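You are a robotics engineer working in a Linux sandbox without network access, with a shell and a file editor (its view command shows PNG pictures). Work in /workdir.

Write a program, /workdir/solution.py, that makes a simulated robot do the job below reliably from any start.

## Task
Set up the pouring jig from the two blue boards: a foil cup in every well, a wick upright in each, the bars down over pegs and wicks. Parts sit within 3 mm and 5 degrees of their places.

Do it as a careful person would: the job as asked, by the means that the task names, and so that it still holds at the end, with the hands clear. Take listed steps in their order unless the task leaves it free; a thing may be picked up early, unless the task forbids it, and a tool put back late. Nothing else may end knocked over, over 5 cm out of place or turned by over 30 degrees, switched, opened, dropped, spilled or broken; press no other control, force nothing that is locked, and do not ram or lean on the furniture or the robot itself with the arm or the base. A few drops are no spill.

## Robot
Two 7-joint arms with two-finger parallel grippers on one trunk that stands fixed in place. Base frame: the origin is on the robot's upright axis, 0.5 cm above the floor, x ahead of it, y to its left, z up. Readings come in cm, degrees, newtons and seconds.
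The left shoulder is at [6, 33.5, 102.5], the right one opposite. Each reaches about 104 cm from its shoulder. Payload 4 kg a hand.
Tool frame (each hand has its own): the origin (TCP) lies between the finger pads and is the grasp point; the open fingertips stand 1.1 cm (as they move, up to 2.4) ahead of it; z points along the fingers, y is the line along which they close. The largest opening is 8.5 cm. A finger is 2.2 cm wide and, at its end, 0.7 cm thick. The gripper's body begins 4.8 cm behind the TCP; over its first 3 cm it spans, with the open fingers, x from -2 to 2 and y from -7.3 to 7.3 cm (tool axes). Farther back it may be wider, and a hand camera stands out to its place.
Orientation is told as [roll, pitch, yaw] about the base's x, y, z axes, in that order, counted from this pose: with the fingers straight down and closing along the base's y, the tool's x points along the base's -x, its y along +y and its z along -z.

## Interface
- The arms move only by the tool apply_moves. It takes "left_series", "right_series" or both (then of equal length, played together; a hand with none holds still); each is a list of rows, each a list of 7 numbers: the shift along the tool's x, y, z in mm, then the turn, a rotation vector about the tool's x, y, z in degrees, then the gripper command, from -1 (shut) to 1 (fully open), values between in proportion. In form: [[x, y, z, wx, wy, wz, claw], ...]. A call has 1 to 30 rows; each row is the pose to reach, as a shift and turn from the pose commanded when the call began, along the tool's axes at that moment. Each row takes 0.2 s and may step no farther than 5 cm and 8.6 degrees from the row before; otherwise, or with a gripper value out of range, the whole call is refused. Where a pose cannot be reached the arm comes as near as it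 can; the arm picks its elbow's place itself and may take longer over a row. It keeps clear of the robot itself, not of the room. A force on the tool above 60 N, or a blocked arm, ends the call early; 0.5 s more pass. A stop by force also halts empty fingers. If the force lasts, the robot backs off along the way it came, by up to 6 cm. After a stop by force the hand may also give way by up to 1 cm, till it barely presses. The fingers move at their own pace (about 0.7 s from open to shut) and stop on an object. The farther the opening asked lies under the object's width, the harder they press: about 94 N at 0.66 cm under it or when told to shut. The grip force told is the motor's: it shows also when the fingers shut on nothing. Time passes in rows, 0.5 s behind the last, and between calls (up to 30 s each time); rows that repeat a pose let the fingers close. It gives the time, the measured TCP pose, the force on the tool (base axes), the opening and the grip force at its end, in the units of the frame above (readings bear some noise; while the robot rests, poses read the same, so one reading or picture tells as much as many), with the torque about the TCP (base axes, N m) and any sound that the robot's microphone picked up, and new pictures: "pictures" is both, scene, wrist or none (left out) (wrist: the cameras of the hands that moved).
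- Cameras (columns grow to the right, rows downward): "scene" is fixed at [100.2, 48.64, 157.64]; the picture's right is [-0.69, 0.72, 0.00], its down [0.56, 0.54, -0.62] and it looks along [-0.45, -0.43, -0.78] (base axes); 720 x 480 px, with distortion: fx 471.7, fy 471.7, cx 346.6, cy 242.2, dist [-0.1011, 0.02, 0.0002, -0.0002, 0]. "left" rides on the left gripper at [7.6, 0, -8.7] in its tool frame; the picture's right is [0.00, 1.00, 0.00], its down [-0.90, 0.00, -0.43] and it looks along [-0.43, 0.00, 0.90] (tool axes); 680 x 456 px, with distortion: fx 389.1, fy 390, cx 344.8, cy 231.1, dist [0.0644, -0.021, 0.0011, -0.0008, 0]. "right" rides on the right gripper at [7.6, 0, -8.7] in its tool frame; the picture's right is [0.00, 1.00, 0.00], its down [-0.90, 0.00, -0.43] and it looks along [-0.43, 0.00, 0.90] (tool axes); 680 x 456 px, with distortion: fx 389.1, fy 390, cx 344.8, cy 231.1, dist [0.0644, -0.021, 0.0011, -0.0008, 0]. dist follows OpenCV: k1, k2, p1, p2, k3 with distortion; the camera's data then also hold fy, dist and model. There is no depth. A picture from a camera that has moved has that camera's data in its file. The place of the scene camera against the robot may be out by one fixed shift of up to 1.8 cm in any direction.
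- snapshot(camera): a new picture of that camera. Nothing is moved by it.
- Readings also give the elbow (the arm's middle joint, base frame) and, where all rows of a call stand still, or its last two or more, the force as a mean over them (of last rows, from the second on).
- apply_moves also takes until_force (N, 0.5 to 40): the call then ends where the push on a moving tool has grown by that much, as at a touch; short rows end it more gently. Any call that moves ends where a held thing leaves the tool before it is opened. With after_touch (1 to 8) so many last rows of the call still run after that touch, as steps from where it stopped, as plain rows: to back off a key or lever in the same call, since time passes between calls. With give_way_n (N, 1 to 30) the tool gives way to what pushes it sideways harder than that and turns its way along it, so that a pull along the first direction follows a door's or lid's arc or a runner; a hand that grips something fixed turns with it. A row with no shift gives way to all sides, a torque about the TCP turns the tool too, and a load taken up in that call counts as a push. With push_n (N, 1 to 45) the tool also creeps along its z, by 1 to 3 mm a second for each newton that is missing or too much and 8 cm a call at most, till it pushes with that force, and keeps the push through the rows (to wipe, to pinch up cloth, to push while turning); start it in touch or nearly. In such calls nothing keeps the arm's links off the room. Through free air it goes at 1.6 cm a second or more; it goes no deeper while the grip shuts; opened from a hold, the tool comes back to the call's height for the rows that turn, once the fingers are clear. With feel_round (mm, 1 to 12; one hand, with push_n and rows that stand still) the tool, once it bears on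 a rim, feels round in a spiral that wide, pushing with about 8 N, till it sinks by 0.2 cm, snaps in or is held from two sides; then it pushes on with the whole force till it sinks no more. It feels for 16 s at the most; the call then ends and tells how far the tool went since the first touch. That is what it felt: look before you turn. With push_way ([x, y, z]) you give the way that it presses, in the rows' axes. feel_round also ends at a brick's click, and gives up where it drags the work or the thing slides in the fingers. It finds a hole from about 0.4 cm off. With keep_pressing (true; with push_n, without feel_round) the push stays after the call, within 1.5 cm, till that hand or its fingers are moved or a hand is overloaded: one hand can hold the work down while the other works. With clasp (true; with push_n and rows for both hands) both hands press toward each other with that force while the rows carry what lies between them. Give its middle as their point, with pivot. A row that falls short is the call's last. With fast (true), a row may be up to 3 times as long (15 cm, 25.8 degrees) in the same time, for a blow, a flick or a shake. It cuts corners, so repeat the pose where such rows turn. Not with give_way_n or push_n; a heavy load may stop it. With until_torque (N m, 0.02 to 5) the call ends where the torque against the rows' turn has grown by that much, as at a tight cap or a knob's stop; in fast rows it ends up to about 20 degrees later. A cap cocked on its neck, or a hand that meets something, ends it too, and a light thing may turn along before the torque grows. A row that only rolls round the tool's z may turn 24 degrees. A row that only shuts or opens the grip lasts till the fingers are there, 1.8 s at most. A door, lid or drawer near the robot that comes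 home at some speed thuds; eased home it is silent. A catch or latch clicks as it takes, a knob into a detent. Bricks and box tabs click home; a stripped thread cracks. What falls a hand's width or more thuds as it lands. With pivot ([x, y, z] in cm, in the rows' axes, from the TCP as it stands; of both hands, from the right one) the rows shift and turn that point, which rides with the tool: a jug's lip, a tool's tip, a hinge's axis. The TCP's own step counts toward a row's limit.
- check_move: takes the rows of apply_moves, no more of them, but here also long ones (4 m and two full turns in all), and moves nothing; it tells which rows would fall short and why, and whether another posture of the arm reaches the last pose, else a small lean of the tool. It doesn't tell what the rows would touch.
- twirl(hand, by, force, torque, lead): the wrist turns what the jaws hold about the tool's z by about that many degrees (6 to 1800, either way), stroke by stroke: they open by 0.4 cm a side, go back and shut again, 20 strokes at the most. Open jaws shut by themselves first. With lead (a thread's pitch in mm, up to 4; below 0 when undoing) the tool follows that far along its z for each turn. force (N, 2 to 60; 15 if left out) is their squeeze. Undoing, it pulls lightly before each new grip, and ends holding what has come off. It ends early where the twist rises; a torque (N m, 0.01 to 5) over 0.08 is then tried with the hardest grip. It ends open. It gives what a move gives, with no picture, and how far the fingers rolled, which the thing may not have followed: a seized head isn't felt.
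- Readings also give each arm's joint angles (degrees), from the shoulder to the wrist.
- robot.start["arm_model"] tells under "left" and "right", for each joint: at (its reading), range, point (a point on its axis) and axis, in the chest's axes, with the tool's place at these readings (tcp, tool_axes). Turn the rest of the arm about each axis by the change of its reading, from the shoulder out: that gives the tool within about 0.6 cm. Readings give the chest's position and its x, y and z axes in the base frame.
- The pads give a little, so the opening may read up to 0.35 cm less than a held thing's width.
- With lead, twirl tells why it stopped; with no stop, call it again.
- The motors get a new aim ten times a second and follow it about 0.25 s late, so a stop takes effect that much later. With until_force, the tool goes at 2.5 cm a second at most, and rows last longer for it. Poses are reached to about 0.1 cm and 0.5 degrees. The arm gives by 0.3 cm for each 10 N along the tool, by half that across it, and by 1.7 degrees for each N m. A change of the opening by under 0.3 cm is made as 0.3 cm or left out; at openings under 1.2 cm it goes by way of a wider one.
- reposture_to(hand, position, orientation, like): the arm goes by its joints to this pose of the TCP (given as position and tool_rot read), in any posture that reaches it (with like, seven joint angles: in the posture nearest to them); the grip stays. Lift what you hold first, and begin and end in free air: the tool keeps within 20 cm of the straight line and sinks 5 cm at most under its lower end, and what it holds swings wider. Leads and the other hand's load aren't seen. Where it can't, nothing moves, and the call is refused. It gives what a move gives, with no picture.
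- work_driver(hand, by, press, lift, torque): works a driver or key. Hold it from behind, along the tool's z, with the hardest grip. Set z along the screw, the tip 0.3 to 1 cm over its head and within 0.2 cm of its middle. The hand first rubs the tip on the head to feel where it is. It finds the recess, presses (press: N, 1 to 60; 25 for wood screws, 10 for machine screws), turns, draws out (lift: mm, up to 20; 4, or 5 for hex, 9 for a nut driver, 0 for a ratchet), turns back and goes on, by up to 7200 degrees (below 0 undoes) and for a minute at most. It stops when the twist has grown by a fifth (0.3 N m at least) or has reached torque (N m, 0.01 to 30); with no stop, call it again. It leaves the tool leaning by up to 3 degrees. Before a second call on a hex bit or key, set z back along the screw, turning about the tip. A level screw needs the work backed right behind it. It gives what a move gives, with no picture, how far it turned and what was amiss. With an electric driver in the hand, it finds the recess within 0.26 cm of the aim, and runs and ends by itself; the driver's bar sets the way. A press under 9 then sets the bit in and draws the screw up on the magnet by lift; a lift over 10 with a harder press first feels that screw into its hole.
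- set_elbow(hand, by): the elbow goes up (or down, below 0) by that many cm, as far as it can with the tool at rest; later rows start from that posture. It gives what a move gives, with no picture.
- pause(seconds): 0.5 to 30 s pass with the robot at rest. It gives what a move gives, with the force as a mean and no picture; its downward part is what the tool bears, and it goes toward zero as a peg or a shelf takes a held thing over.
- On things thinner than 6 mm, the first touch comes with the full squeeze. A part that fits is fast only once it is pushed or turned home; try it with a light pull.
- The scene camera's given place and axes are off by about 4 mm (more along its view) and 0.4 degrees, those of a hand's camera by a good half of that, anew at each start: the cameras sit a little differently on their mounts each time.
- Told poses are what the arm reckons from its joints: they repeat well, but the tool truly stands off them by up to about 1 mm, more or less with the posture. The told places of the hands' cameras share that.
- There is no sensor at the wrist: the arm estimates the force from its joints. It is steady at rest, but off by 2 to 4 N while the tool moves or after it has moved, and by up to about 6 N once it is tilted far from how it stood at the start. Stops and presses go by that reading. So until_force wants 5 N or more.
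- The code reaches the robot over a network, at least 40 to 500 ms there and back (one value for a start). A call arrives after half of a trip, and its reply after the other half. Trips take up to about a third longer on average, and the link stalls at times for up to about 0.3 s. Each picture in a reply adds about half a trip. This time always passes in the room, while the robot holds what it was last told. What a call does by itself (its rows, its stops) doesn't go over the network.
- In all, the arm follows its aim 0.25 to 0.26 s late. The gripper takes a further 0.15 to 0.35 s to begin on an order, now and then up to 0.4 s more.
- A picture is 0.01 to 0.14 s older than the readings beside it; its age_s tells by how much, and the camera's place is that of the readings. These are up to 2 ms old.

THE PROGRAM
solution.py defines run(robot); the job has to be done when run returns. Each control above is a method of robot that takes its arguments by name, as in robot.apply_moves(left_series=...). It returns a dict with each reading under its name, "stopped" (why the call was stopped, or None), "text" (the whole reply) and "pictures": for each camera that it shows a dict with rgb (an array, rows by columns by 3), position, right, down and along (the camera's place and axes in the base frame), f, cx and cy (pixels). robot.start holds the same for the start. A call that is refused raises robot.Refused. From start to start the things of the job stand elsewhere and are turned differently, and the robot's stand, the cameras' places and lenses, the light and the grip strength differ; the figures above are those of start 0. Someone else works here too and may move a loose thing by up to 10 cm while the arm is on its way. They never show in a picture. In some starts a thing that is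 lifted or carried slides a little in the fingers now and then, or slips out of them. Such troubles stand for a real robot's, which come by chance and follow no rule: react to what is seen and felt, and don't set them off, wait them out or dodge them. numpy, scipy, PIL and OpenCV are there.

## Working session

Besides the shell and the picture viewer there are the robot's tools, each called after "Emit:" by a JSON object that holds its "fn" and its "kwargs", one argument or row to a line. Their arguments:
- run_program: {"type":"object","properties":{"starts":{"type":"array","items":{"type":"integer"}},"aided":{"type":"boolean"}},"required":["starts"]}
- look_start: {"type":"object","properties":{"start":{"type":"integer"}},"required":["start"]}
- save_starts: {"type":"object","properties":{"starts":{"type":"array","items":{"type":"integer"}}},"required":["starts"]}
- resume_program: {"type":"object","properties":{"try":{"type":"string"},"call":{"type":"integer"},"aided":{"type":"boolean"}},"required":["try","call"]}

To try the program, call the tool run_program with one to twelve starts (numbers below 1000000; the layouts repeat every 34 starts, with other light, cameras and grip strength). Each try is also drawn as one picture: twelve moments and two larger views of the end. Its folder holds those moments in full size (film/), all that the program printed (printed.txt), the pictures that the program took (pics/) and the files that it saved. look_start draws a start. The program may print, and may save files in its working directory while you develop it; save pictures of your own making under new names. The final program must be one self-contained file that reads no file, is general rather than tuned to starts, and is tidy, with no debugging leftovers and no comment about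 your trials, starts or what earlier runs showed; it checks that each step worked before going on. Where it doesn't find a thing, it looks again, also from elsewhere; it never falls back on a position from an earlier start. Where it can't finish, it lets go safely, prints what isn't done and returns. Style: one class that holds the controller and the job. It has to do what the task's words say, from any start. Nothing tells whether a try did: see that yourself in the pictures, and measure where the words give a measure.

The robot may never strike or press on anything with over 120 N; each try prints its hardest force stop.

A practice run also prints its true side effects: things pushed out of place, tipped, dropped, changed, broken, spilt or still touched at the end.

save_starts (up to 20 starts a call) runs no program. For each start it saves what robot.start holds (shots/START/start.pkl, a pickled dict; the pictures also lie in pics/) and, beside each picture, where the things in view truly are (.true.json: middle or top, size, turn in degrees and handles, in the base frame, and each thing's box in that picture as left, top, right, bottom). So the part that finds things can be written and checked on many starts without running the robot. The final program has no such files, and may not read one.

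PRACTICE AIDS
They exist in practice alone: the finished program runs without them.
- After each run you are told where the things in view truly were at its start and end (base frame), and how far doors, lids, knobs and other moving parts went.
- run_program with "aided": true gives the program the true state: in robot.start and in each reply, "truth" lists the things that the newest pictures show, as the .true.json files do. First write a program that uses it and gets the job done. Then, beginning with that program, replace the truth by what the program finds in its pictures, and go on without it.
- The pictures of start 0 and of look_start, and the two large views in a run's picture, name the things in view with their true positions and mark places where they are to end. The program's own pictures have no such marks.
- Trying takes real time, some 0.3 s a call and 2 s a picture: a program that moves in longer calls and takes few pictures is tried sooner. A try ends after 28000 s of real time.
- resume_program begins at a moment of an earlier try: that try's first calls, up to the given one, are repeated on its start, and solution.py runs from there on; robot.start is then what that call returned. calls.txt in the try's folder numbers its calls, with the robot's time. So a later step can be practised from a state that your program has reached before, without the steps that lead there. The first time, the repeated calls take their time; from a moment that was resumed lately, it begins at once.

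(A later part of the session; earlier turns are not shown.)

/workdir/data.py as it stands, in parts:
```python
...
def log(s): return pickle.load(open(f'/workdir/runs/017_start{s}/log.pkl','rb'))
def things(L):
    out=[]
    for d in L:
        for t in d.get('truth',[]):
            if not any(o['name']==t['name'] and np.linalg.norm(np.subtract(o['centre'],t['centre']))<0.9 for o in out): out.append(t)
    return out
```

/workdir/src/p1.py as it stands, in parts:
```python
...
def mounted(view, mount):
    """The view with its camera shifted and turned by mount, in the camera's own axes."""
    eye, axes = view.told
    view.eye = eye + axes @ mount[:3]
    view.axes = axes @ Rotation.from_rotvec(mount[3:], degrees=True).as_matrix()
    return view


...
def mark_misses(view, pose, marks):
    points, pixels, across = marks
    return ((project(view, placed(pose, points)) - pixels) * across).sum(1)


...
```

View /workdir/v/r3.png

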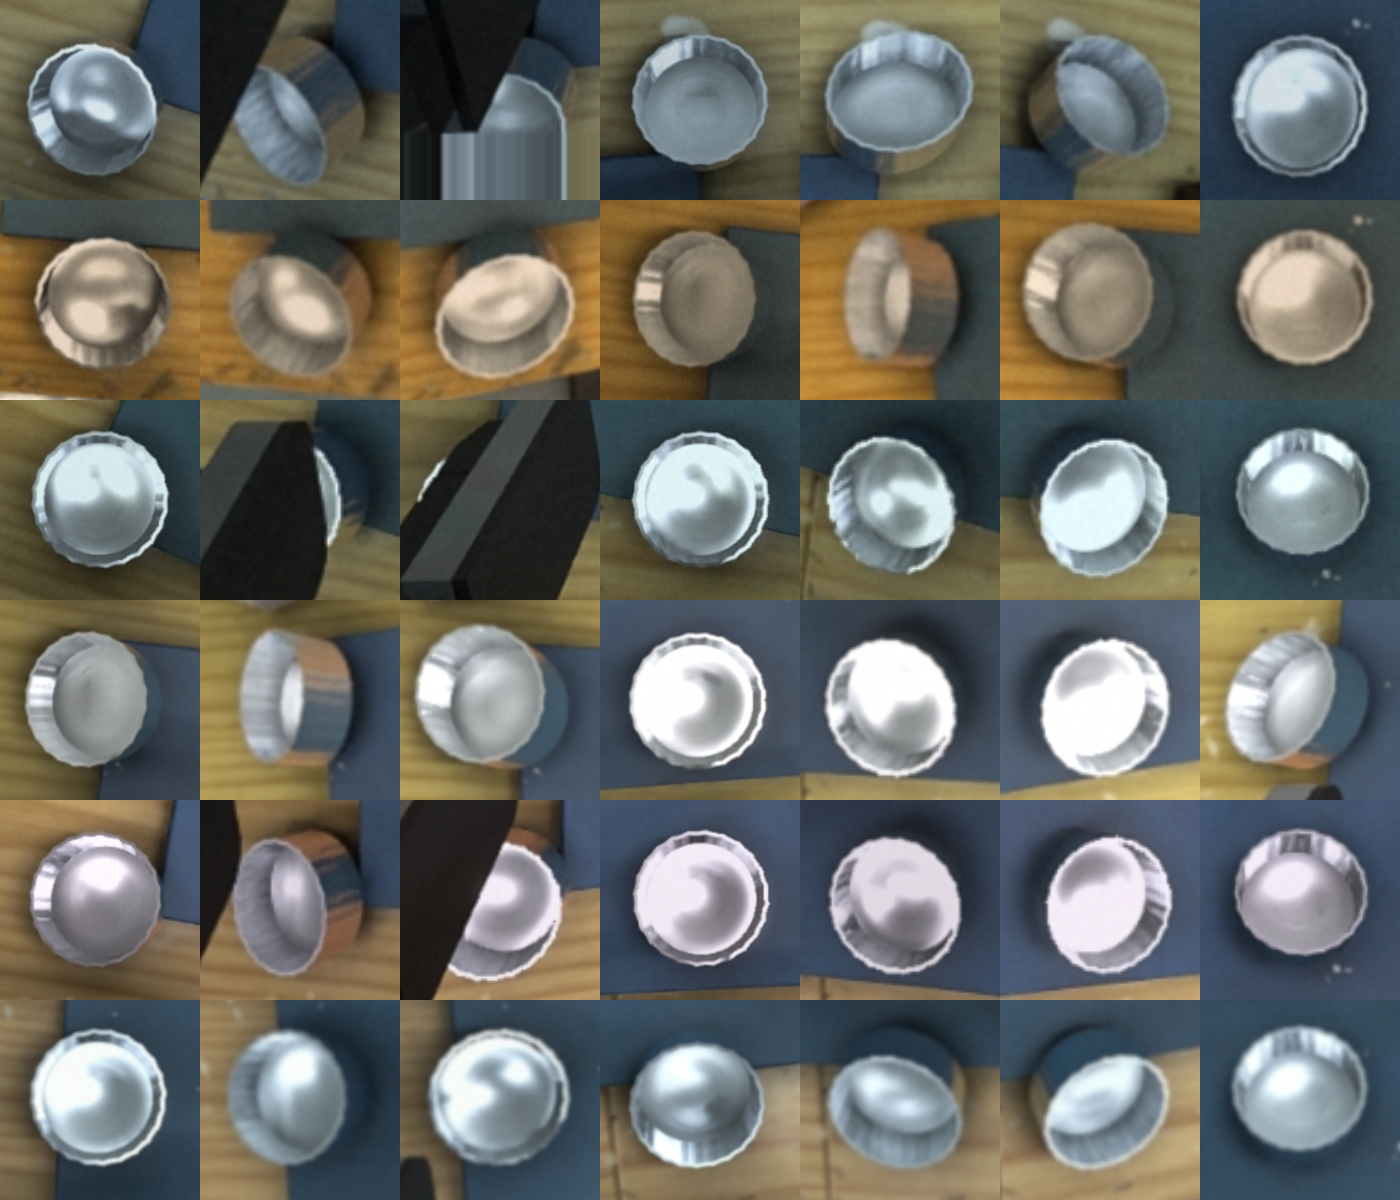

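```bash
cd /workdir && ls && cat src/p1.py
```

```text
base.py
cal.pkl
d0.pkl
data.py
geo.py
meas.py
meas2.py
mont.py
pics
runs
shots
solution.py
src
start0
t1.py
t2.py
tm.pkl
truth.py
v
"""Sets up a tea light pouring jig: a cup in every well, a wick in every cup, bars on top.

Lengths are in cm, angles in degrees, places in the robot's base frame.
"""
from itertools import product
from types import SimpleNamespace as Record

import cv2
import numpy as np
from scipy.optimize import least_squares, minimize
from scipy.spatial.transform import Rotation

# The robot.
HANDS = ("left", "right")
SHOULDER = {"left": np.array([6.0, 33.5, 102.5]), "right": np.array([6.0, -33.5, 102.5])}
WRIST_BACK = 31.0                       # from the TCP back to the wrist's centre
WRIST_NEAR, WRIST_FAR = 30.0, 71.0      # how far that centre may be from the shoulder
CAMERA_AT = np.array([7.6, 0.0, -8.7])
CAMERA_TILT = 25.5
WIDE_OPEN = 8.5
UP = np.array([0.0, 0.0, 1.0])
PAD_EDGES = np.array([                  # edges of an open finger that its camera sees, in the tool frame
    [(1.1, 4.91, -2.4), (1.1, 4.91, -0.8)], [(1.1, 4.4, -2.4), (1.1, 4.4, 0.3)],
    [(-1.1, 4.26, -2.4), (-1.1, 4.26, 0.2)], [(-0.4, 4.25, 1.06), (0.4, 4.25, 1.06)],
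    [(1.0, 4.38, 0.85), (1.0, 4.75, 0.85)], [(0.68, 4.5, -2.65), (0.68, 4.8, -2.65)]])

# The things. Heights count from the table top.
TABLE_GUESS = 76.0                      # only where the first look begins
JIG_HALF, JIG_TOP, WELL_FLOOR, WELL_RADIUS = np.array([12.5, 7.1]), 1.9, 1.4, 2.1
PEG_TOP, PEG_CAP = 5.5, 5.38
COLUMNS = (-8.7, -2.9, 2.9, 8.7)
WELLS = np.array([(a, b, WELL_FLOOR) for a in COLUMNS for b in (-2.6, 2.6)])
PEGS = np.array([(a, b, PEG_CAP) for a in COLUMNS for b in (-5.9, 5.9)])
BOARD_TOP = 0.8
CUP_BOARD_HALF, BAR_BOARD_HALF = np.array([9.75, 9.75]), np.array([13.0, 8.5])


# ---------------------------------------------------------------- geometry

def unit(v):
    return v / np.linalg.norm(v, axis=-1, keepdims=True)


def turn(axis, degrees):
    return Rotation.from_rotvec(np.asarray(axis, float) * np.radians(degrees)).as_matrix()


def heading(v):
    return np.degrees(np.arctan2(v[1], v[0]))


def wrap(degrees, period=360.0):
    return (degrees + period / 2) % period - period / 2


def placed(pose, points):
    """Points of a thing that stands level at pose (x, y, z, yaw), in the base frame."""
    return np.asarray(points, float) @ turn(UP, pose[3]).T + pose[:3]


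def tip_ahead(opening):
    """How far the finger tips stand ahead of the TCP."""
    return np.interp(opening, [1.8, 3.0, 4.5, 6.0, 8.5], [2.42, 2.35, 2.17, 1.88, 1.1])


def finger_boxes(opening):
    """One finger and its links as boxes in the tool frame: (half x, y from, y to, z from, z to)."""
    y, z = opening / 2, tip_ahead(opening)
    return [(1.1, y, y + 0.7, z - 1.2, z), (1.15, y, y + 1.35, z - 3.75, z - 1.2),
            (1.4, y, y + 3.2, z - 5.2, z - 3.75), (1.9, min(y, 2.0), min(y + 5.6, 7.3), -7.8, z - 5.2)]


def outline(half, z, step):
    """Points round a rectangle, and the outward direction at each."""
    points, normals = [], []
    for axis, sign in product((0, 1), (-1, 1)):
        for along in np.arange(0.6 - half[1 - axis], half[1 - axis] - 0.5, step):
            point, normal = np.array([along, along, z]), np.zeros(3)
            point[axis], normal[axis] = sign * half[axis], sign
            points.append(point)
            normals.append(normal)
    return np.array(points), np.array(normals)


# ---------------------------------------------------------------- pictures

def make_view(picture, opening, camera):
    """A hand camera's picture with its corrected place and the pixels that the fingers leave free."""
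    axes = np.stack([picture[k] for k in ("right", "down", "along")], 1).astype(float)
    view = Record(rgb=picture["rgb"].astype(np.float32), told=(np.array(picture["position"], float), axes),
                  focal=np.array([picture["f"], picture["fy"]]), dist=picture["dist"],
                  middle=np.array([picture["cx"], picture["cy"]]))
    view.log = np.log(cv2.GaussianBlur(view.rgb, (0, 0), 0.7) + 12)
    view.blue = view.log[..., 2] - view.log[..., 0]
    view.pale = (view.log[..., 0] + view.log[..., 2]) / 2 - np.abs(view.blue - camera.grey)
    on_tool = mounted(Record(**{**vars(view), "told": camera.told}), camera.mount)
    hidden = np.zeros(view.blue.shape, np.uint8)
    for (x, y0, y1, z0, z1), side in product(finger_boxes(opening), (-1, 1)):
        corners = product((-x, x), (side * y0, side * y1), (max(z0, -6.0), min(z1 + 0.6, tip_ahead(opening))))
        cv2.fillConvexPoly(hidden, cv2.convexHull(project(on_tool, list(corners)).astype(np.int32)), 1)
    hidden = cv2.dilate(hidden, np.ones((15, 15), np.uint8))
    hidden[:3], hidden[-3:], hidden[:, :3], hidden[:, -3:] = 1, 1, 1, 1
    view.free = (1 - hidden).astype(np.float32)
    return mounted(view, camera.mount)


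def mounted(view, mount):
    """The view with its camera shifted and turned by mount, in the camera's own axes."""
    eye, axes = view.told
    view.eye = eye + axes @ mount[:3]
    view.axes = axes @ Rotation.from_rotvec(mount[3:], degrees=True).as_matrix()
    return view


def project(view, points):
    local = (np.asarray(points, float) - view.eye) @ view.axes
    x, y = np.moveaxis(local[..., :2] / np.maximum(local[..., 2:], 0.5), -1, 0)
    k1, k2, p1, p2, k3 = view.dist
    r = np.minimum(x * x + y * y, 2.0)
    gain = 1 + r * (k1 + r * (k2 + r * k3))
    bent = [x * gain + 2 * p1 * x * y + p2 * (r + 2 * x * x), y * gain + 2 * p2 * x * y + p1 * (r + 2 * y * y)]
    return np.stack(bent, -1) * view.focal + view.middle


def scale_at(view, point):
    """Pixels per cm at that point."""
    return view.focal[0] / max((point - view.eye) @ view.axes[:, 2], 3.0)


def sample(image, pixels):
    grid = np.ascontiguousarray(pixels, np.float32).reshape(len(pixels) if pixels.ndim > 1 else 1, -1, 2)
    values = cv2.remap(image, grid, None, cv2.INTER_LINEAR, borderMode=cv2.BORDER_REPLICATE)
    return values.reshape(pixels.shape[:-1] + image.shape[2:])


def in_sight(view, points):
    return sample(view.free, project(view, points)) > 0.99


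def level_grid(middle, half, step):
    """A level grid of points round middle; rows run along x."""
    xs, ys = (np.arange(-h, h + step / 2, step) for h in half)
    return np.stack(np.broadcast_arrays(xs[:, None], ys[None], 0.0), -1) + middle


def crest(profiles):
    """Where each row is highest, counted from its middle to a part of a sample, and how high."""
    rows, best = np.arange(len(profiles)), profiles[:, 1:-1].argmax(1) + 1
    a, b, c = (profiles[rows, best + k] for k in (-1, 0, 1))
    part = np.clip((a - c) / np.minimum(2 * (a - 2 * b + c), -1e-9), -1, 1)
    return best + part - (profiles.shape[1] - 1) / 2, np.where((b >= a) & (b >= c), b, 0.0)


def cross_cuts(view, points, tangents, reach):
    """Short pixel lines across a curve: their middles, directions and samples half a pixel apart."""
    pixels = project(view, points)
    along = unit(project(view, points + 0.05 * tangents) - pixels + 1e-9)
    across = np.stack([-along[:, 1], along[:, 0]], 1)
    count = int(2 * reach * scale_at(view, points.mean(0))) + 4
    return pixels, across, pixels[:, None] + across[:, None] * np.arange(-count, count + 1)[:, None] / 2


def find_edges(view, points, tangents, reach):
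    """The sharpest change of colour across a curve: pixels, directions across, and which count."""
    pixels, across, cuts = cross_cuts(view, points, tangents, reach)
    colours = cv2.GaussianBlur(sample(view.rgb, cuts), (9, 1), 1.6)
    shift, sharp = crest(np.linalg.norm(colours[:, 2:] - colours[:, :-2], axis=2))
    return pixels + across * shift[:, None] / 2, across, (sharp > 4) & (sample(view.free, cuts).min(1) > 0.99)


def find_spot(view, image, point, radius, reach):
    """The round bright spot of image nearest to a point: its pixel and its contrast."""
    scale, pixel = scale_at(view, point), project(view, point)
    size, span = radius * scale, int(reach * scale) + 2
    pad = int(4 * size) + 2
    steps = np.arange(-span - pad, span + pad + 1.0)
    patch = sample(image, np.stack(np.meshgrid(steps, steps), -1) + pixel)
    blob = cv2.GaussianBlur(patch, (0, 0), 0.6 * size) - cv2.GaussianBlur(patch, (0, 0), 1.1 * size)
    blob = blob[pad:-pad, pad:-pad]
    row, column = np.unravel_index(blob.argmax(), blob.shape)
    shift, contrast = crest(np.array([blob[row], blob[:, column]]))
    return pixel + shift, contrast.min() * (sample(view.free, pixel + shift) > 0.99)


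def robust_fit(misses, state, scale=0.6):
    """Gauss-Newton steps in which large misses count less and less."""
    state = np.array(state, float)
    for width in scale * np.array([4.0, 2.5, 1.5, 1.0, 1.0, 1.0]):
        miss = misses(state)
        slopes = np.stack([(misses(state + 1e-3 * step) - miss) / 1e-3 for step in np.eye(len(state))], 1)
        weighed = slopes / (1 + (miss[:, None] / width) ** 2)
        state -= np.linalg.solve(weighed.T @ slopes + 1e-3 * np.eye(len(state)), weighed.T @ miss)
    return state


def stamp(points, weights, step):
    """A filter kernel that sums weights at these level offsets."""
    cells = np.round(points[:, :2] / step).astype(int)
    half = np.abs(cells).max()
    kernel = np.zeros((2 * half + 1, 2 * half + 1), np.float32)
    np.add.at(kernel, tuple((cells + half).T), weights)
    return kernel


def slide(image, kernel):
    return cv2.filter2D(image.astype(np.float32), -1, kernel, borderType=cv2.BORDER_CONSTANT)


def ring_scores(view, grid, step, radius, faint):
    """For each point of a level grid, how much of a ring round it is lined with edges (1 at most)."""
    pixels = project(view, grid)
    flat = cv2.GaussianBlur(sample(view.log, pixels), (0, 0), 0.6)
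    edge = ((np.gradient(flat, axis=0) + 1j * np.gradient(flat, axis=1)) ** 2).mean(2)
    edge *= sample(view.free, pixels) / (np.abs(edge) + faint ** 2)
    angles = np.linspace(0, 2 * np.pi, 180, endpoint=False)
    ring = radius * np.stack([np.cos(angles), np.sin(angles)], 1)
    return (slide(edge.real, stamp(ring, np.cos(2 * angles) / 180, step))
            + slide(edge.imag, stamp(ring, np.sin(2 * angles) / 180, step)))


# ---------------------------------------------------------------- finding the jig and the boards

def search_jig(views, table, middle, half):
    """The pose at which eight rings lie like the wells, or None."""
    step = 0.16
    grid = level_grid([*middle[:2], table + JIG_TOP], half, step)
    rings = np.max([ring_scores(v, grid, step, WELL_RADIUS, 0.025) for v in views], 0)
    rings = cv2.GaussianBlur(cv2.dilate(rings, np.ones((3, 3), np.uint8)), (0, 0), 0.8)
    best, pose = 0.38, None
    for yaw in np.arange(-180.0, 0.0, 1.5):
        score = slide(rings, stamp(WELLS @ turn(UP, yaw).T, 1 / 8, step))
        if score.max() > best:
            best, pose = score.max(), np.array([*grid.reshape(-1, 3)[score.argmax()][:2], table, yaw])
    return pose, best


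def jig_marks(view, pose, reach):
    """The jig's peg caps and top edges in a view: their points on the jig, pixels and directions."""
    points, normals = outline(JIG_HALF, JIG_TOP, 1.2)
    world, outward = placed(pose, points), normals @ turn(UP, pose[3]).T
    pixels, across, good = find_edges(view, world, np.cross(UP, outward), reach)
    good &= ((view.eye - world) * outward).sum(1) < 0
    marks = list(zip(points[good], pixels[good], across[good]))
    for peg in PEGS:
        pixel, contrast = find_spot(view, view.blue, placed(pose, peg), 0.22, reach)
        if contrast > 0.04:
            marks += [(peg, pixel, way) for way in np.eye(2)]
    return [np.array([m[k] for m in marks]).reshape(-1, size) for k, size in enumerate((3, 2, 2))]


def mark_misses(view, pose, marks):
    points, pixels, across = marks
    return ((project(view, placed(pose, points)) - pixels) * across).sum(1)


def calibrate(views, pose, camera):
    """Sets the camera's true place and its grey from its finger pads and views all round the jig.

    Gives the jig's pose, or None where the views do not agree on one.
    """
    pads = Record(**{**vars(views[0]), "told": camera.told, "free": np.ones_like(views[0].free),
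                     "rgb": np.mean([v.rgb for v in views], 0)})
    ends = np.concatenate([PAD_EDGES, PAD_EDGES * [1, -1, 1]])
    points = np.linspace(ends[:, 0], ends[:, 1], 6).reshape(-1, 3)
    tangents = np.tile(unit(ends[:, 1] - ends[:, 0]), (6, 1))
    state = np.r_[pose, camera.mount]
    for reach, scale, pad_weight in ((1.0, 4.0, 0), (0.6, 1.5, 0), (0.3, 0.6, 0), (0.3, 1.0, 4), (0.2, 0.6, 4)):
        marks = [jig_marks(mounted(v, state[4:]), state[:4], reach) for v in views]
        pixels, across, good = find_edges(mounted(pads, state[4:]), points, tangents, reach / 2.5)

        def misses(x):
            on_jig = [mark_misses(mounted(v, x[4:]), x[:4], m) for v, m in zip(views, marks)]
            on_pads = ((project(mounted(pads, x[4:]), points) - pixels) * across).sum(1)[good]
            return np.concatenate(on_jig + [on_pads] * pad_weight + [x[4:]])
        state = robust_fit(misses, state, scale)
    if sum((np.abs(mark_misses(mounted(v, state[4:]), state[:4], m)) < 1.5).sum() > 25
           for v, m in zip(views, marks)) < len(views) - 1:
        return None
    camera.mount = state[4:]
    face = list(product([1.1], (-4.65, 4.65), np.linspace(-2.3, 0.0, 8)))
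    red, _, blue = np.log(sample(pads.rgb, project(mounted(pads, camera.mount), face)).mean(0) + 12)
    camera.grey = blue - red
    return state[:4]


def search_board(views, table, middle, half, board_half):
    """The pose of the blue rectangle of that size, or None."""
    step = 0.3
    grid = level_grid([*middle[:2], table + BOARD_TOP], half, step)
    slope, seen = np.zeros((2,) + grid.shape[:2]), 1e-6
    for view in views:
        pixels = project(view, grid)
        change = np.array(np.gradient(cv2.GaussianBlur(sample(view.blue, pixels), (0, 0), 0.8)))
        free = sample(view.free, pixels)
        slope, seen = slope + free * change / (np.hypot(*change) + 0.12), seen + free
    points, normals = outline(board_half, 0.0, step)
    best, pose = 0.3, None
    for yaw in np.arange(-180.0, 0.0, 1.5):
        spin = turn(UP, yaw).T
        score = sum(slide(slope[k] / seen, stamp(points @ spin, -(normals @ spin)[:, k] / len(points), step))
                    for k in (0, 1))
        if score.max() > best:
            best, pose = score.max(), np.array([*grid.reshape(-1, 3)[score.argmax()][:2], table, yaw])
    return pose, best
```

```bash
cd /workdir && cat src/c0.py && cat data.py && cat t1.py && cat base.py && cat solution.py
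```

```text
import numpy as np, cv2, pickle
from scipy.spatial.transform import Rotation as Rot
SHOULDER={'left':np.array([6,33.5,102.5]),'right':np.array([6,-33.5,102.5])}
DOWN=np.diag([1.,-1.,-1.]); UP=np.array([0,0,1.])
def turn(axis,deg): return Rot.from_rotvec(np.asarray(axis,float)*np.radians(deg)).as_matrix()
def frame(az,out,side=0,spin=0,pre=0): return turn(UP,az)@turn([0,-1,0],out)@turn([1,0,0],side)@turn(UP,spin)@turn([0,-1,0],pre)@DOWN
def azi(h,P): d=np.array(P)-SHOULDER[h]; return np.degrees(np.arctan2(d[1],d[0]))
def reach(h,p,R): return np.linalg.norm(np.array(p)-R[:,2]*31-SHOULDER[h])
def view_pose(h,P,dist,out=0,side=0,spin=0):
    for o in np.arange(out,50,2.5):
        R=frame(azi(h,P),o,side,spin,25.5); p=np.array(P)-R@(np.array([-0.43,0,0.9027])*dist+[7.6,0,-8.7])
        if reach(h,p,R)<71: break
    return p,R
import pickle,glob,numpy as np
S=[35,40,45,48,53,55,60,63,67,47]
def log(s): return pickle.load(open(f'/workdir/runs/017_start{s}/log.pkl','rb'))
def things(L):
    out=[]
    for d in L:
        for t in d.get('truth',[]):
            if not any(o['name']==t['name'] and np.linalg.norm(np.subtract(o['centre'],t['centre']))<0.9 for o in out): out.append(t)
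    return out
import sys,time; sys.path.insert(0,'src')
from p1 import *; from data import *; from mont import mont
np.set_printoptions(precision=2,suppress=True,linewidth=200)
out={}; TM=pickle.load(open('tm.pkl','rb')); ims=[]
for s in S:
    L=log(s); T=things(L); j=[t for t in T if 'jig' in t['name']][0]; z0=j['foot_top_z'][0]
    cam={h:Record(told=TM[h],mount=np.zeros(6),grey=0.0) for h in HANDS}
    V=lambda tag,h:[make_view(d['pictures'][d['cam']],8.5,cam[d['cam']]) for d in L if d['tag']==tag and d['cam'] in h]
    pose,sc=search_jig(V('jig',['left'])[:1],76,j['centre'],(24,24)); o=dict(cam)
    for h in HANDS:
        p=calibrate(V('jig',h)+(V('cups',h)[:1]+V('wicks',h)[1:2]),pose,cam[h]); o['jig'+h]=p
        print(s,h,p[:3]-[*j['centre'][:2],z0],round(p[3],2),cam[h].mount,round(cam[h].grey,2),end=' ')
        if h=='left':
            v=V('cups',h)[2]; print([round(float(sample(cv2.blur(v.blue,(15,15)),project(v,np.add(t['centre'],[0,0,.8])))),2) for t in T if 'cup' in t['name']],end='')
        print()
    o['boards']=[search_board(V('over',HANDS),p[2],[64,0],(32,66),b)[0] for b in (CUP_BOARD_HALF,BAR_BOARD_HALF)]
    out[s]=o
    if s in (35,48,60):
        for v in (V('cups','left')[2],V('wicks','right')[1]): ims.append(cv2.cvtColor(np.clip((v.pale-3)*100,0,255).astype(np.uint8),cv2.COLOR_GRAY2BGR))
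pickle.dump(out,open('cal.pkl','wb')); mont(ims,'v/r3.png',2)
import numpy as np, cv2, pickle, time
from scipy.spatial.transform import Rotation as Rot
R0=np.diag([-1.,1.,-1.])
def rot(rpy): return Rot.from_euler('xyz',rpy,degrees=True).as_matrix()@R0
class B:
    def __init__(s,robot):
        s.r=robot; s.last=robot.start; s.cmd={}; s.grip={}; s.n=0; s.log=[]
        for h in ('left','right'):
            s.cmd[h]=s.pose(h); s.grip[h]=min(1,s.last[h+'_gripper_width']/4.25-1)
    def pose(s,h): return np.array(s.last[h+'_position'],float),rot(s.last[h+'_tool_rot'])
    def move(s,h,p=None,R=None,w=None,step=4.0,hold=0,**kw):
        p0,Ra=s.cmd[h]; p=p0 if p is None else np.array(p,float); R=Ra if R is None else R
        if w is not None: s.grip[h]=float(np.clip(w/4.25-1,-1,1))
        while True:
            p0,Ra=s.cmd[h]
            d=Ra.T@(p-p0); rv=Rot.from_matrix(Ra.T@R).as_rotvec(degrees=True)
            n=max(1,int(np.ceil(max(np.linalg.norm(d)/step,np.linalg.norm(rv)/8))))
            m=min(n,30-hold)
            rows=[[*(d*10*k/n),*(rv*k/n),s.grip[h]] for k in range(1,m+1)]
            if m==n: rows+= [rows[-1]]*hold
            s.last=s.r.apply_moves(**{h+'_series':[[float(v) for v in r] for r in rows]},**kw)
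            s.cmd[h]=(p0+Ra@d*m/n,Ra@Rot.from_rotvec(rv*m/n,degrees=True).as_matrix())
            if s.last['stopped']:
                print('STOP',s.last['stopped']); s.cmd[h]=s.pose(h); break
            if m==n: break
        return s.last
    def snap(s,cam,tag=''):
        r=s.r.snapshot(camera=cam); s.last={**s.last,**r}
        d={k:v for k,v in r.items()}; d['tag']=tag; d['cam']=cam; s.log.append(d); return r
    def save(s): pickle.dump(s.log,open('log.pkl','wb'))
    def show(s,h,t=''):
        l=s.last; p,R=s.pose(h)
        print(t,h,'t',l['clock'],'pos',l[h+'_position'],'err',np.round(p-s.cmd[h][0],3),np.round(Rot.from_matrix(R@s.cmd[h][1].T).as_rotvec(degrees=True),2),'F',l[h+'_wrist_force'],'w',l[h+'_gripper_width'],'gf',l[h+'_grip_force'],'J',l[h+'_joint angles'])
SH={'left':np.array([6,33.5,102.5]),'right':np.array([6,-33.5,102.5])}
def lean(a,t):
    a,t=np.radians([a,t]); z=np.array([np.sin(t)*np.cos(a),np.sin(t)*np.sin(a),-np.cos(t)]); x=np.array([np.cos(t)*np.cos(a),np.cos(t)*np.sin(a),np.sin(t)])
    return np.stack([x,np.cross(z,x),z],1)
def azi(h,P): d=np.array(P)-SH[h]; return np.degrees(np.arctan2(d[1],d[0]))
def reach(h,p,R): return np.linalg.norm(np.array(p)-R[:,2]*31-SH[h])
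def flip(b,h):
    j=b.last[h+'_joint angles'][-1]; sg=b.r.start['arm_model'][h]['axis'][-1][2]
    ang=-np.sign(j)*np.sign(sg)*170
    p,R=b.cmd[h]; b.move(h,p,Rot.from_euler('z',ang,degrees=True).as_matrix()@R); b.show(h,'flip')
def look(b,h,P,dist,da=0,t=25,tag='',snap=True):
    R=lean(azi(h,P)+da,t); al=R@np.array([-0.43,0,0.9027]); c=np.array(P)-al*dist
    p=c-R@np.array([7.6,0,-8.7]); print('reach',round(reach(h,p,R),1)); b.move(h,p,R,hold=1); b.show(h,tag)
    if snap: return b.snap(h,tag)
def tipz(w): return np.interp(w,[0,1.8,3.0,4.5,6,8.5],[2.42,2.42,2.35,2.17,1.88,1.1])
def mv(b,h,p=None,R=None,**kw):
    b.cmd[h]=b.pose(h); return b.move(h,p,R,**kw)
import numpy as np, cv2, pickle, time
from scipy.spatial.transform import Rotation as Rot
R0=np.diag([-1.,1.,-1.])
def rot(rpy): return Rot.from_euler('xyz',rpy,degrees=True).as_matrix()@R0
class B:
    def __init__(s,robot):
        s.r=robot; s.last=robot.start; s.cmd={}; s.grip={}; s.n=0; s.log=[]
        for h in ('left','right'):
            s.cmd[h]=s.pose(h); s.grip[h]=min(1,s.last[h+'_gripper_width']/4.25-1)
    def pose(s,h): return np.array(s.last[h+'_position'],float),rot(s.last[h+'_tool_rot'])
    def move(s,h,p=None,R=None,w=None,step=4.0,hold=0,**kw):
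        p0,Ra=s.cmd[h]; p=p0 if p is None else np.array(p,float); R=Ra if R is None else R
        if w is not None: s.grip[h]=float(np.clip(w/4.25-1,-1,1))
        while True:
            p0,Ra=s.cmd[h]
            d=Ra.T@(p-p0); rv=Rot.from_matrix(Ra.T@R).as_rotvec(degrees=True)
            n=max(1,int(np.ceil(max(np.linalg.norm(d)/step,np.linalg.norm(rv)/8))))
            m=min(n,30-hold)
            rows=[[*(d*10*k/n),*(rv*k/n),s.grip[h]] for k in range(1,m+1)]
            if m==n: rows+= [rows[-1]]*hold
            s.last=s.r.apply_moves(**{h+'_series':[[float(v) for v in r] for r in rows]},**kw)
            s.cmd[h]=(p0+Ra@d*m/n,Ra@Rot.from_rotvec(rv*m/n,degrees=True).as_matrix())
            if s.last['stopped']:
                print('STOP',s.last['stopped']); s.cmd[h]=s.pose(h); break
            if m==n: break
        return s.last
    def snap(s,cam,tag=''):
        r=s.r.snapshot(camera=cam); s.last={**s.last,**r}
        d={k:v for k,v in r.items()}; d['tag']=tag; d['cam']=cam; s.log.append(d); return r
    def save(s): pickle.dump(s.log,open('log.pkl','wb'))
    def show(s,h,t=''):
        l=s.last; p,R=s.pose(h)
        print(t,h,'t',l['clock'],'pos',l[h+'_position'],'err',np.round(p-s.cmd[h][0],3),np.round(Rot.from_matrix(R@s.cmd[h][1].T).as_rotvec(degrees=True),2),'F',l[h+'_wrist_force'],'w',l[h+'_gripper_width'],'gf',l[h+'_grip_force'],'J',l[h+'_joint angles'])
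SH={'left':np.array([6,33.5,102.5]),'right':np.array([6,-33.5,102.5])}
def lean(a,t):
    a,t=np.radians([a,t]); z=np.array([np.sin(t)*np.cos(a),np.sin(t)*np.sin(a),-np.cos(t)]); x=np.array([np.cos(t)*np.cos(a),np.cos(t)*np.sin(a),np.sin(t)])
    return np.stack([x,np.cross(z,x),z],1)
def azi(h,P): d=np.array(P)-SH[h]; return np.degrees(np.arctan2(d[1],d[0]))
def reach(h,p,R): return np.linalg.norm(np.array(p)-R[:,2]*31-SH[h])
def flip(b,h):
    j=b.last[h+'_joint angles'][-1]; sg=b.r.start['arm_model'][h]['axis'][-1][2]
    ang=-np.sign(j)*np.sign(sg)*170
    p,R=b.cmd[h]; b.move(h,p,Rot.from_euler('z',ang,degrees=True).as_matrix()@R); b.show(h,'flip')
def look(b,h,P,dist,da=0,t=25,tag='',snap=True):
    R=lean(azi(h,P)+da,t); al=R@np.array([-0.43,0,0.9027]); c=np.array(P)-al*dist
    p=c-R@np.array([7.6,0,-8.7]); print('reach',round(reach(h,p,R),1)); b.move(h,p,R,hold=1); b.show(h,tag)
    if snap: return b.snap(h,tag)
def tipz(w): return np.interp(w,[0,1.8,3.0,4.5,6,8.5],[2.42,2.42,2.35,2.17,1.88,1.1])
def mv(b,h,p=None,R=None,**kw):
    b.cmd[h]=b.pose(h); return b.move(h,p,R,**kw)
import numpy as np, cv2, pickle
from scipy.spatial.transform import Rotation as Rot
SHOULDER={'left':np.array([6,33.5,102.5]),'right':np.array([6,-33.5,102.5])}
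DOWN=np.diag([1.,-1.,-1.]); UP=np.array([0,0,1.])
def turn(axis,deg): return Rot.from_rotvec(np.asarray(axis,float)*np.radians(deg)).as_matrix()
def frame(az,out,side=0,spin=0,pre=0): return turn(UP,az)@turn([0,-1,0],out)@turn([1,0,0],side)@turn(UP,spin)@turn([0,-1,0],pre)@DOWN
def azi(h,P): d=np.array(P)-SHOULDER[h]; return np.degrees(np.arctan2(d[1],d[0]))
def reach(h,p,R): return np.linalg.norm(np.array(p)-R[:,2]*31-SHOULDER[h])
def view_pose(h,P,dist,out=0,side=0,spin=0):
    for o in np.arange(out,50,2.5):
        R=frame(azi(h,P),o,side,spin,25.5); p=np.array(P)-R@(np.array([-0.43,0,0.9027])*dist+[7.6,0,-8.7])
        if reach(h,p,R)<71: break
    return p,R
def run(robot):
    b=B(robot)
    T=robot.start['truth']
    b.move('left',[35,50,110],w=8.5); b.move('right',[35,-50,110],w=8.5); flip(b,'left'); flip(b,'right')
    T=b.snap('scene','scene')['truth']
    C=lambda n:np.array([t['centre'] for t in T if n in t['name']])
    J=C('jig')[0]; cu=(C('cup').min(0)+C('cup').max(0))/2; wi=(C('straight wick').min(0)+C('straight wick').max(0))/2
    wi[1]=C('straight wick')[:,1].max()-15
    def V(h,tag,P,*a):
        b.move(h,*view_pose(h,P,*a),step=4.5); r=b.snap(h,tag); b.log[-1]['pose']=b.pose(h)
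        e=np.linalg.norm(b.pose(h)[0]-b.cmd[h][0])
        if e>0.4: print('short',tag,a,round(e,2),[l for l in b.last['text'].split('\n') if not l.startswith(('left_','right_','ch'))]); b.cmd[h]=b.pose(h)
    for h,sg in (('left',1),('right',-1)):
        V(h,'over',[62,22*sg,77],46,0,0,-azi(h,[62,22*sg,77]))
        for a in ((28,0,0,0),(22,0,20,60),(22,-15,0,25),(22,0,-20,-60),(22,25,0,-25),(16,8,0,10)): V(h,'jig',J+[0,0,1],*a)
        if h=='left':
            for a in ((28,0,18,0),(28,0,-18,0),(28,20,0,0)): V(h,'cups',cu,*a)
            for c in C('cup')[:2]: V(h,'cup',c,17,0,0,0)
        else:
            for dy,a in ((7,(26,5,-15)),(7,(26,22,12)),(-7,(26,22,-12)),(-7,(26,0,15))): V(h,'wicks',wi+[0,dy,0],*a,-azi(h,wi))
            V(h,'bars',wi+[0,-6,0],17,0,0,-azi(h,wi))
        b.move(h,[35,50*sg,110],frame(30*sg,10))
    b.save()
```

```bash
cd /workdir && cat mont.py && python3 - <<'E'
import pickle
from data import *
L=log(35)
for d in L: print(d['tag'],d['cam'],end=' | ')
print()
for t in things(L): print(t)
E
```

```text
import sys,cv2,numpy as np
def mont(ims,out,cols=2,scale=1):
    ims=[cv2.imread(i) if isinstance(i,str) else i for i in ims]
    h=max(i.shape[0] for i in ims); w=max(i.shape[1] for i in ims)
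    ims=[cv2.copyMakeBorder(i,0,h-i.shape[0],0,w-i.shape[1],0) for i in ims]
    while len(ims)%cols: ims.append(ims[0]*0)
    M=np.vstack([np.hstack(ims[i:i+cols]) for i in range(0,len(ims),cols)])
    if scale!=1: M=cv2.resize(M,None,fx=scale,fy=scale,interpolation=cv2.INTER_AREA if scale<1 else cv2.INTER_CUBIC)
    cv2.imwrite(out,M)
if __name__=='__main__': mont(sys.argv[3:],sys.argv[1],int(sys.argv[2]))
scene scene | over left | jig left | jig left | jig left | jig left | jig left | jig left | cups left | cups left | cups left | cup left | cup left | over right | jig right | jig right | jig right | jig right | jig right | jig right | wicks right | wicks right | wicks right | wicks right | bars right | 
{'name': 'pouring jig', 'centre': [67.0, 17.7, 78.6], 'size': [25.0, 14.2, 5.5], 'yaw': -84.0, 'tilt': 0, 'foot_top_z': [75.9, 81.4]}
{'name': 'pleated foil cup', 'centre': [50.8, 53.2, 77.2], 'size': [3.9, 3.9, 1.6], 'yaw': 169.0, 'tilt': 20, 'foot_top_z': [75.6, 78.7]}
{'name': 'pleated foil cup', 'centre': [74.0, 34.9, 77.1], 'size': [3.9, 3.9, 1.6], 'yaw': 114.0, 'tilt': 16, 'foot_top_z': [75.7, 78.5]}
{'name': 'pleated foil cup', 'centre': [55.1, 33.7, 77.5], 'size': [3.9, 3.9, 1.6], 'yaw': 2.0, 'tilt': 0, 'foot_top_z': [76.7, 78.3]}
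{'name': 'pleated foil cup', 'centre': [61.0, 54.3, 77.3], 'size': [3.9, 3.9, 1.6], 'yaw': 170.0, 'tilt': 24, 'foot_top_z': [75.6, 79.0]}
{'name': 'pleated foil cup', 'centre': [57.5, 43.8, 77.5], 'size': [3.9, 3.9, 1.6], 'yaw': -144.0, 'tilt': 0, 'foot_top_z': [76.7, 78.3]}
{'name': 'pleated foil cup', 'centre': [65.5, 35.0, 77.5], 'size': [3.9, 3.9, 1.6], 'yaw': 111.0, 'tilt': 0, 'foot_top_z': [76.7, 78.3]}
{'name': 'pleated foil cup', 'centre': [80.1, 49.1, 76.7], 'size': [3.9, 3.9, 1.6], 'yaw': 2.0, 'tilt': 0, 'foot_top_z': [75.9, 77.5]}
{'name': 'pleated foil cup', 'centre': [69.0, 55.1, 77.4], 'size': [3.9, 3.9, 1.6], 'yaw': -106.0, 'tilt': 27, 'foot_top_z': [75.5, 79.2]}
{'name': 'long straight wick', 'centre': [63.5, 0.6, 78.4], 'size': [1.3, 1.2, 3.5], 'yaw': 5.0, 'tilt': 0, 'foot_top_z': [76.7, 80.2]}
{'name': 'long straight wick', 'centre': [60.3, -10.1, 78.4], 'size': [1.3, 1.2, 3.5], 'yaw': -16.0, 'tilt': 0, 'foot_top_z': [76.7, 80.2]}
{'name': 'long straight wick', 'centre': [72.7, 4.7, 77.3], 'size': [1.3, 1.2, 3.5], 'yaw': -174.0, 'tilt': 58, 'foot_top_z': [75.9, 78.7]}
{'name': 'long straight wick', 'centre': [67.6, -26.1, 77.6], 'size': [1.3, 1.2, 3.5], 'yaw': 51.0, 'tilt': 0, 'foot_top_z': [75.9, 79.4]}
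{'name': 'long straight wick', 'centre': [64.4, -26.4, 77.6], 'size': [1.3, 1.2, 3.5], 'yaw': -120.0, 'tilt': 0, 'foot_top_z': [75.9, 79.4]}
{'name': 'long straight wick', 'centre': [74.7, -4.0, 78.4], 'size': [1.3, 1.2, 3.5], 'yaw': 107.0, 'tilt': 0, 'foot_top_z': [76.7, 80.2]}
{'name': 'long straight wick', 'centre': [69.0, 0.9, 78.4], 'size': [1.3, 1.2, 3.5], 'yaw': 121.0, 'tilt': 0, 'foot_top_z': [76.7, 80.2]}
{'name': 'long straight wick', 'centre': [71.3, -25.4, 77.6], 'size': [1.3, 1.2, 3.5], 'yaw': -109.0, 'tilt': 0, 'foot_top_z': [75.9, 79.4]}
{'name': 'wooden wick bar', 'centre': [68.8, -12.2, 77.9], 'size': [14.0, 1.8, 0.9], 'yaw': 6.0, 'tilt': 0, 'foot_top_z': [77.5, 78.4]}
{'name': 'wooden wick bar', 'centre': [69.1, -15.5, 77.9], 'size': [14.0, 1.8, 0.9], 'yaw': 6.0, 'tilt': 0, 'foot_top_z': [77.5, 78.4]}
```

View /workdir/start0/pics/000_scene.png

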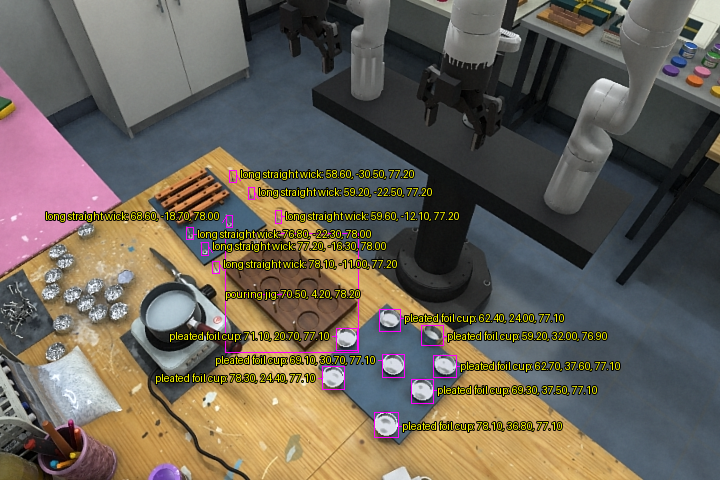

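```bash
cd /workdir && python3 - <<'E'
s=open('src/p1.py').read()
s=s.replace("""    if sum((np.abs(mark_misses(mounted(v, state[4:]), state[:4], m)) < 1.5).sum() > 25
           for v, m in zip(views, marks)) < len(views) - 1:
        return None
""","""    fits = [(np.abs(mark_misses(mounted(v, state[4:]), state[:4], m)) < 1.5).sum() for v, m in zip(views, marks)]
    if np.median(fits) < 18:
        return None
""")
open('src/p1.py','w').write(s)
E
time python3 t1.py
```

```text
35 left [-0.13  0.03 -0.06] -83.68 [ 0.11  0.12 -0.11  0.01  0.14 -0.03] 0.12 [0.08, 0.2, 0.09, 0.2, 0.12, 0.11, 0.2, 0.21]
35 right [-0.08  0.06 -0.04] -83.67 [ 0.26 -0.01 -0.27 -0.01 -0.13 -0.05] 0.17 
40 left [-0.    0.05 -0.01] -95.48 [-0.12  0.23 -0.17  0.19  0.37  0.05] -0.04 [-0.08, 0.02, -0.01, 0.06, 0.02, 0.02, 0.06, 0.04]
40 right [0.02 0.08 0.08] -95.57 [ 0.12 -0.04 -0.13 -0.1  -0.32 -0.1 ] 0.0 
45 left [-0.03  0.05 -0.06] -121.38 [-0.18 -0.08 -0.54  0.45 -0.2   0.05] 0.07 [0.06, 0.06, 0.0, 0.11, 0.03, 0.02, 0.07, 0.1]
45 right [-0.06  0.01  0.07] -121.43 [-0.01 -0.03  0.05  0.06  0.36 -0.11] 0.07 
48 left [-0.08 -0.07  0.01] -92.77 [-0.13 -0.13 -0.24 -0.09  0.05 -0.29] -0.28 [-0.2, -0.19, -0.25, -0.2, -0.19, -0.19, -0.2, -0.19]
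48 right [-0.05 -0.07  0.08] -92.87 [-0.25 -0.03  0.08 -0.09 -0.05 -0.14] -0.02 
53 left [-0.03  0.04  0.02] -16.14 [-0.03  0.01  0.19  0.19 -0.14 -0.05] -0.02 [-0.01, 0.0, -0.01, 0.01, 0.02, -0.01, 0.03, 0.02]
53 right [-0.06 -0.03  0.02] -16.17 [-0.06  0.08 -0.1   0.21  0.14  0.07] 0.03 
55 left [ 0.   -0.02  0.01] -91.19 [-0.4   0.09  0.47  0.18 -0.33  0.12] 0.08 [0.1, 0.14, 0.05, 0.18, 0.09, 0.13, 0.16, 0.14]
55 right [-0.07  0.05  0.02] -91.22 [-0.12  0.08  0.02  0.15  0.05  0.  ] -0.01 
60 left [-0.04  0.02 -0.  ] -86.68 [-0.13 -0.    0.24  0.12  0.01 -0.17] -0.03 [0.05, 0.01, -0.17, 0.03, 0.04, 0.01, 0.01, 0.05]
60 right [ 0.03 -0.01  0.06] -86.7 [ 0.16 -0.45 -0.04  0.11  0.11 -0.16] 0.03 
63 left [-0.19  0.08  0.04] -4.72 [-0.18  0.19 -0.19 -0.05 -0.03 -1.53] -0.13 [-0.03, -0.04, -0.05, -0.04, -0.05, -0.05, -0.06, -0.05]
63 right [-0.05  0.07  0.02] -6.21 [-0.06 -0.04  0.15 -0.01  0.07 -0.2 ] 0.02 
67 left [-0.04  0.04  0.04] -91.29 [-0.07  0.02 -0.34  0.04 -0.01  0.1 ] -0.08 [-0.03, -0.03, -0.04, -0.03, -0.04, -0.04, 0.0, -0.02]
67 right [-0.06 -0.01  0.02] -91.32 [-0.21 -0.02 -0.13  0.01  0.    0.16] 0.01 
47 left [ 0.02 -0.02 -0.09] -86.45 [-0.36 -0.01 -0.08 -0.23  0.27 -0.07] 0.07 [0.08, 0.1, 0.15, 0.11, 0.1, 0.1, 0.16, 0.13]
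47 right [0.04 0.09 0.  ] -86.13 [ 0.2  -0.27 -0.5   0.36 -0.13 -0.12] -0.01 
real	0m31.940s
user	0m31.340s
sys	0m0.515s
```

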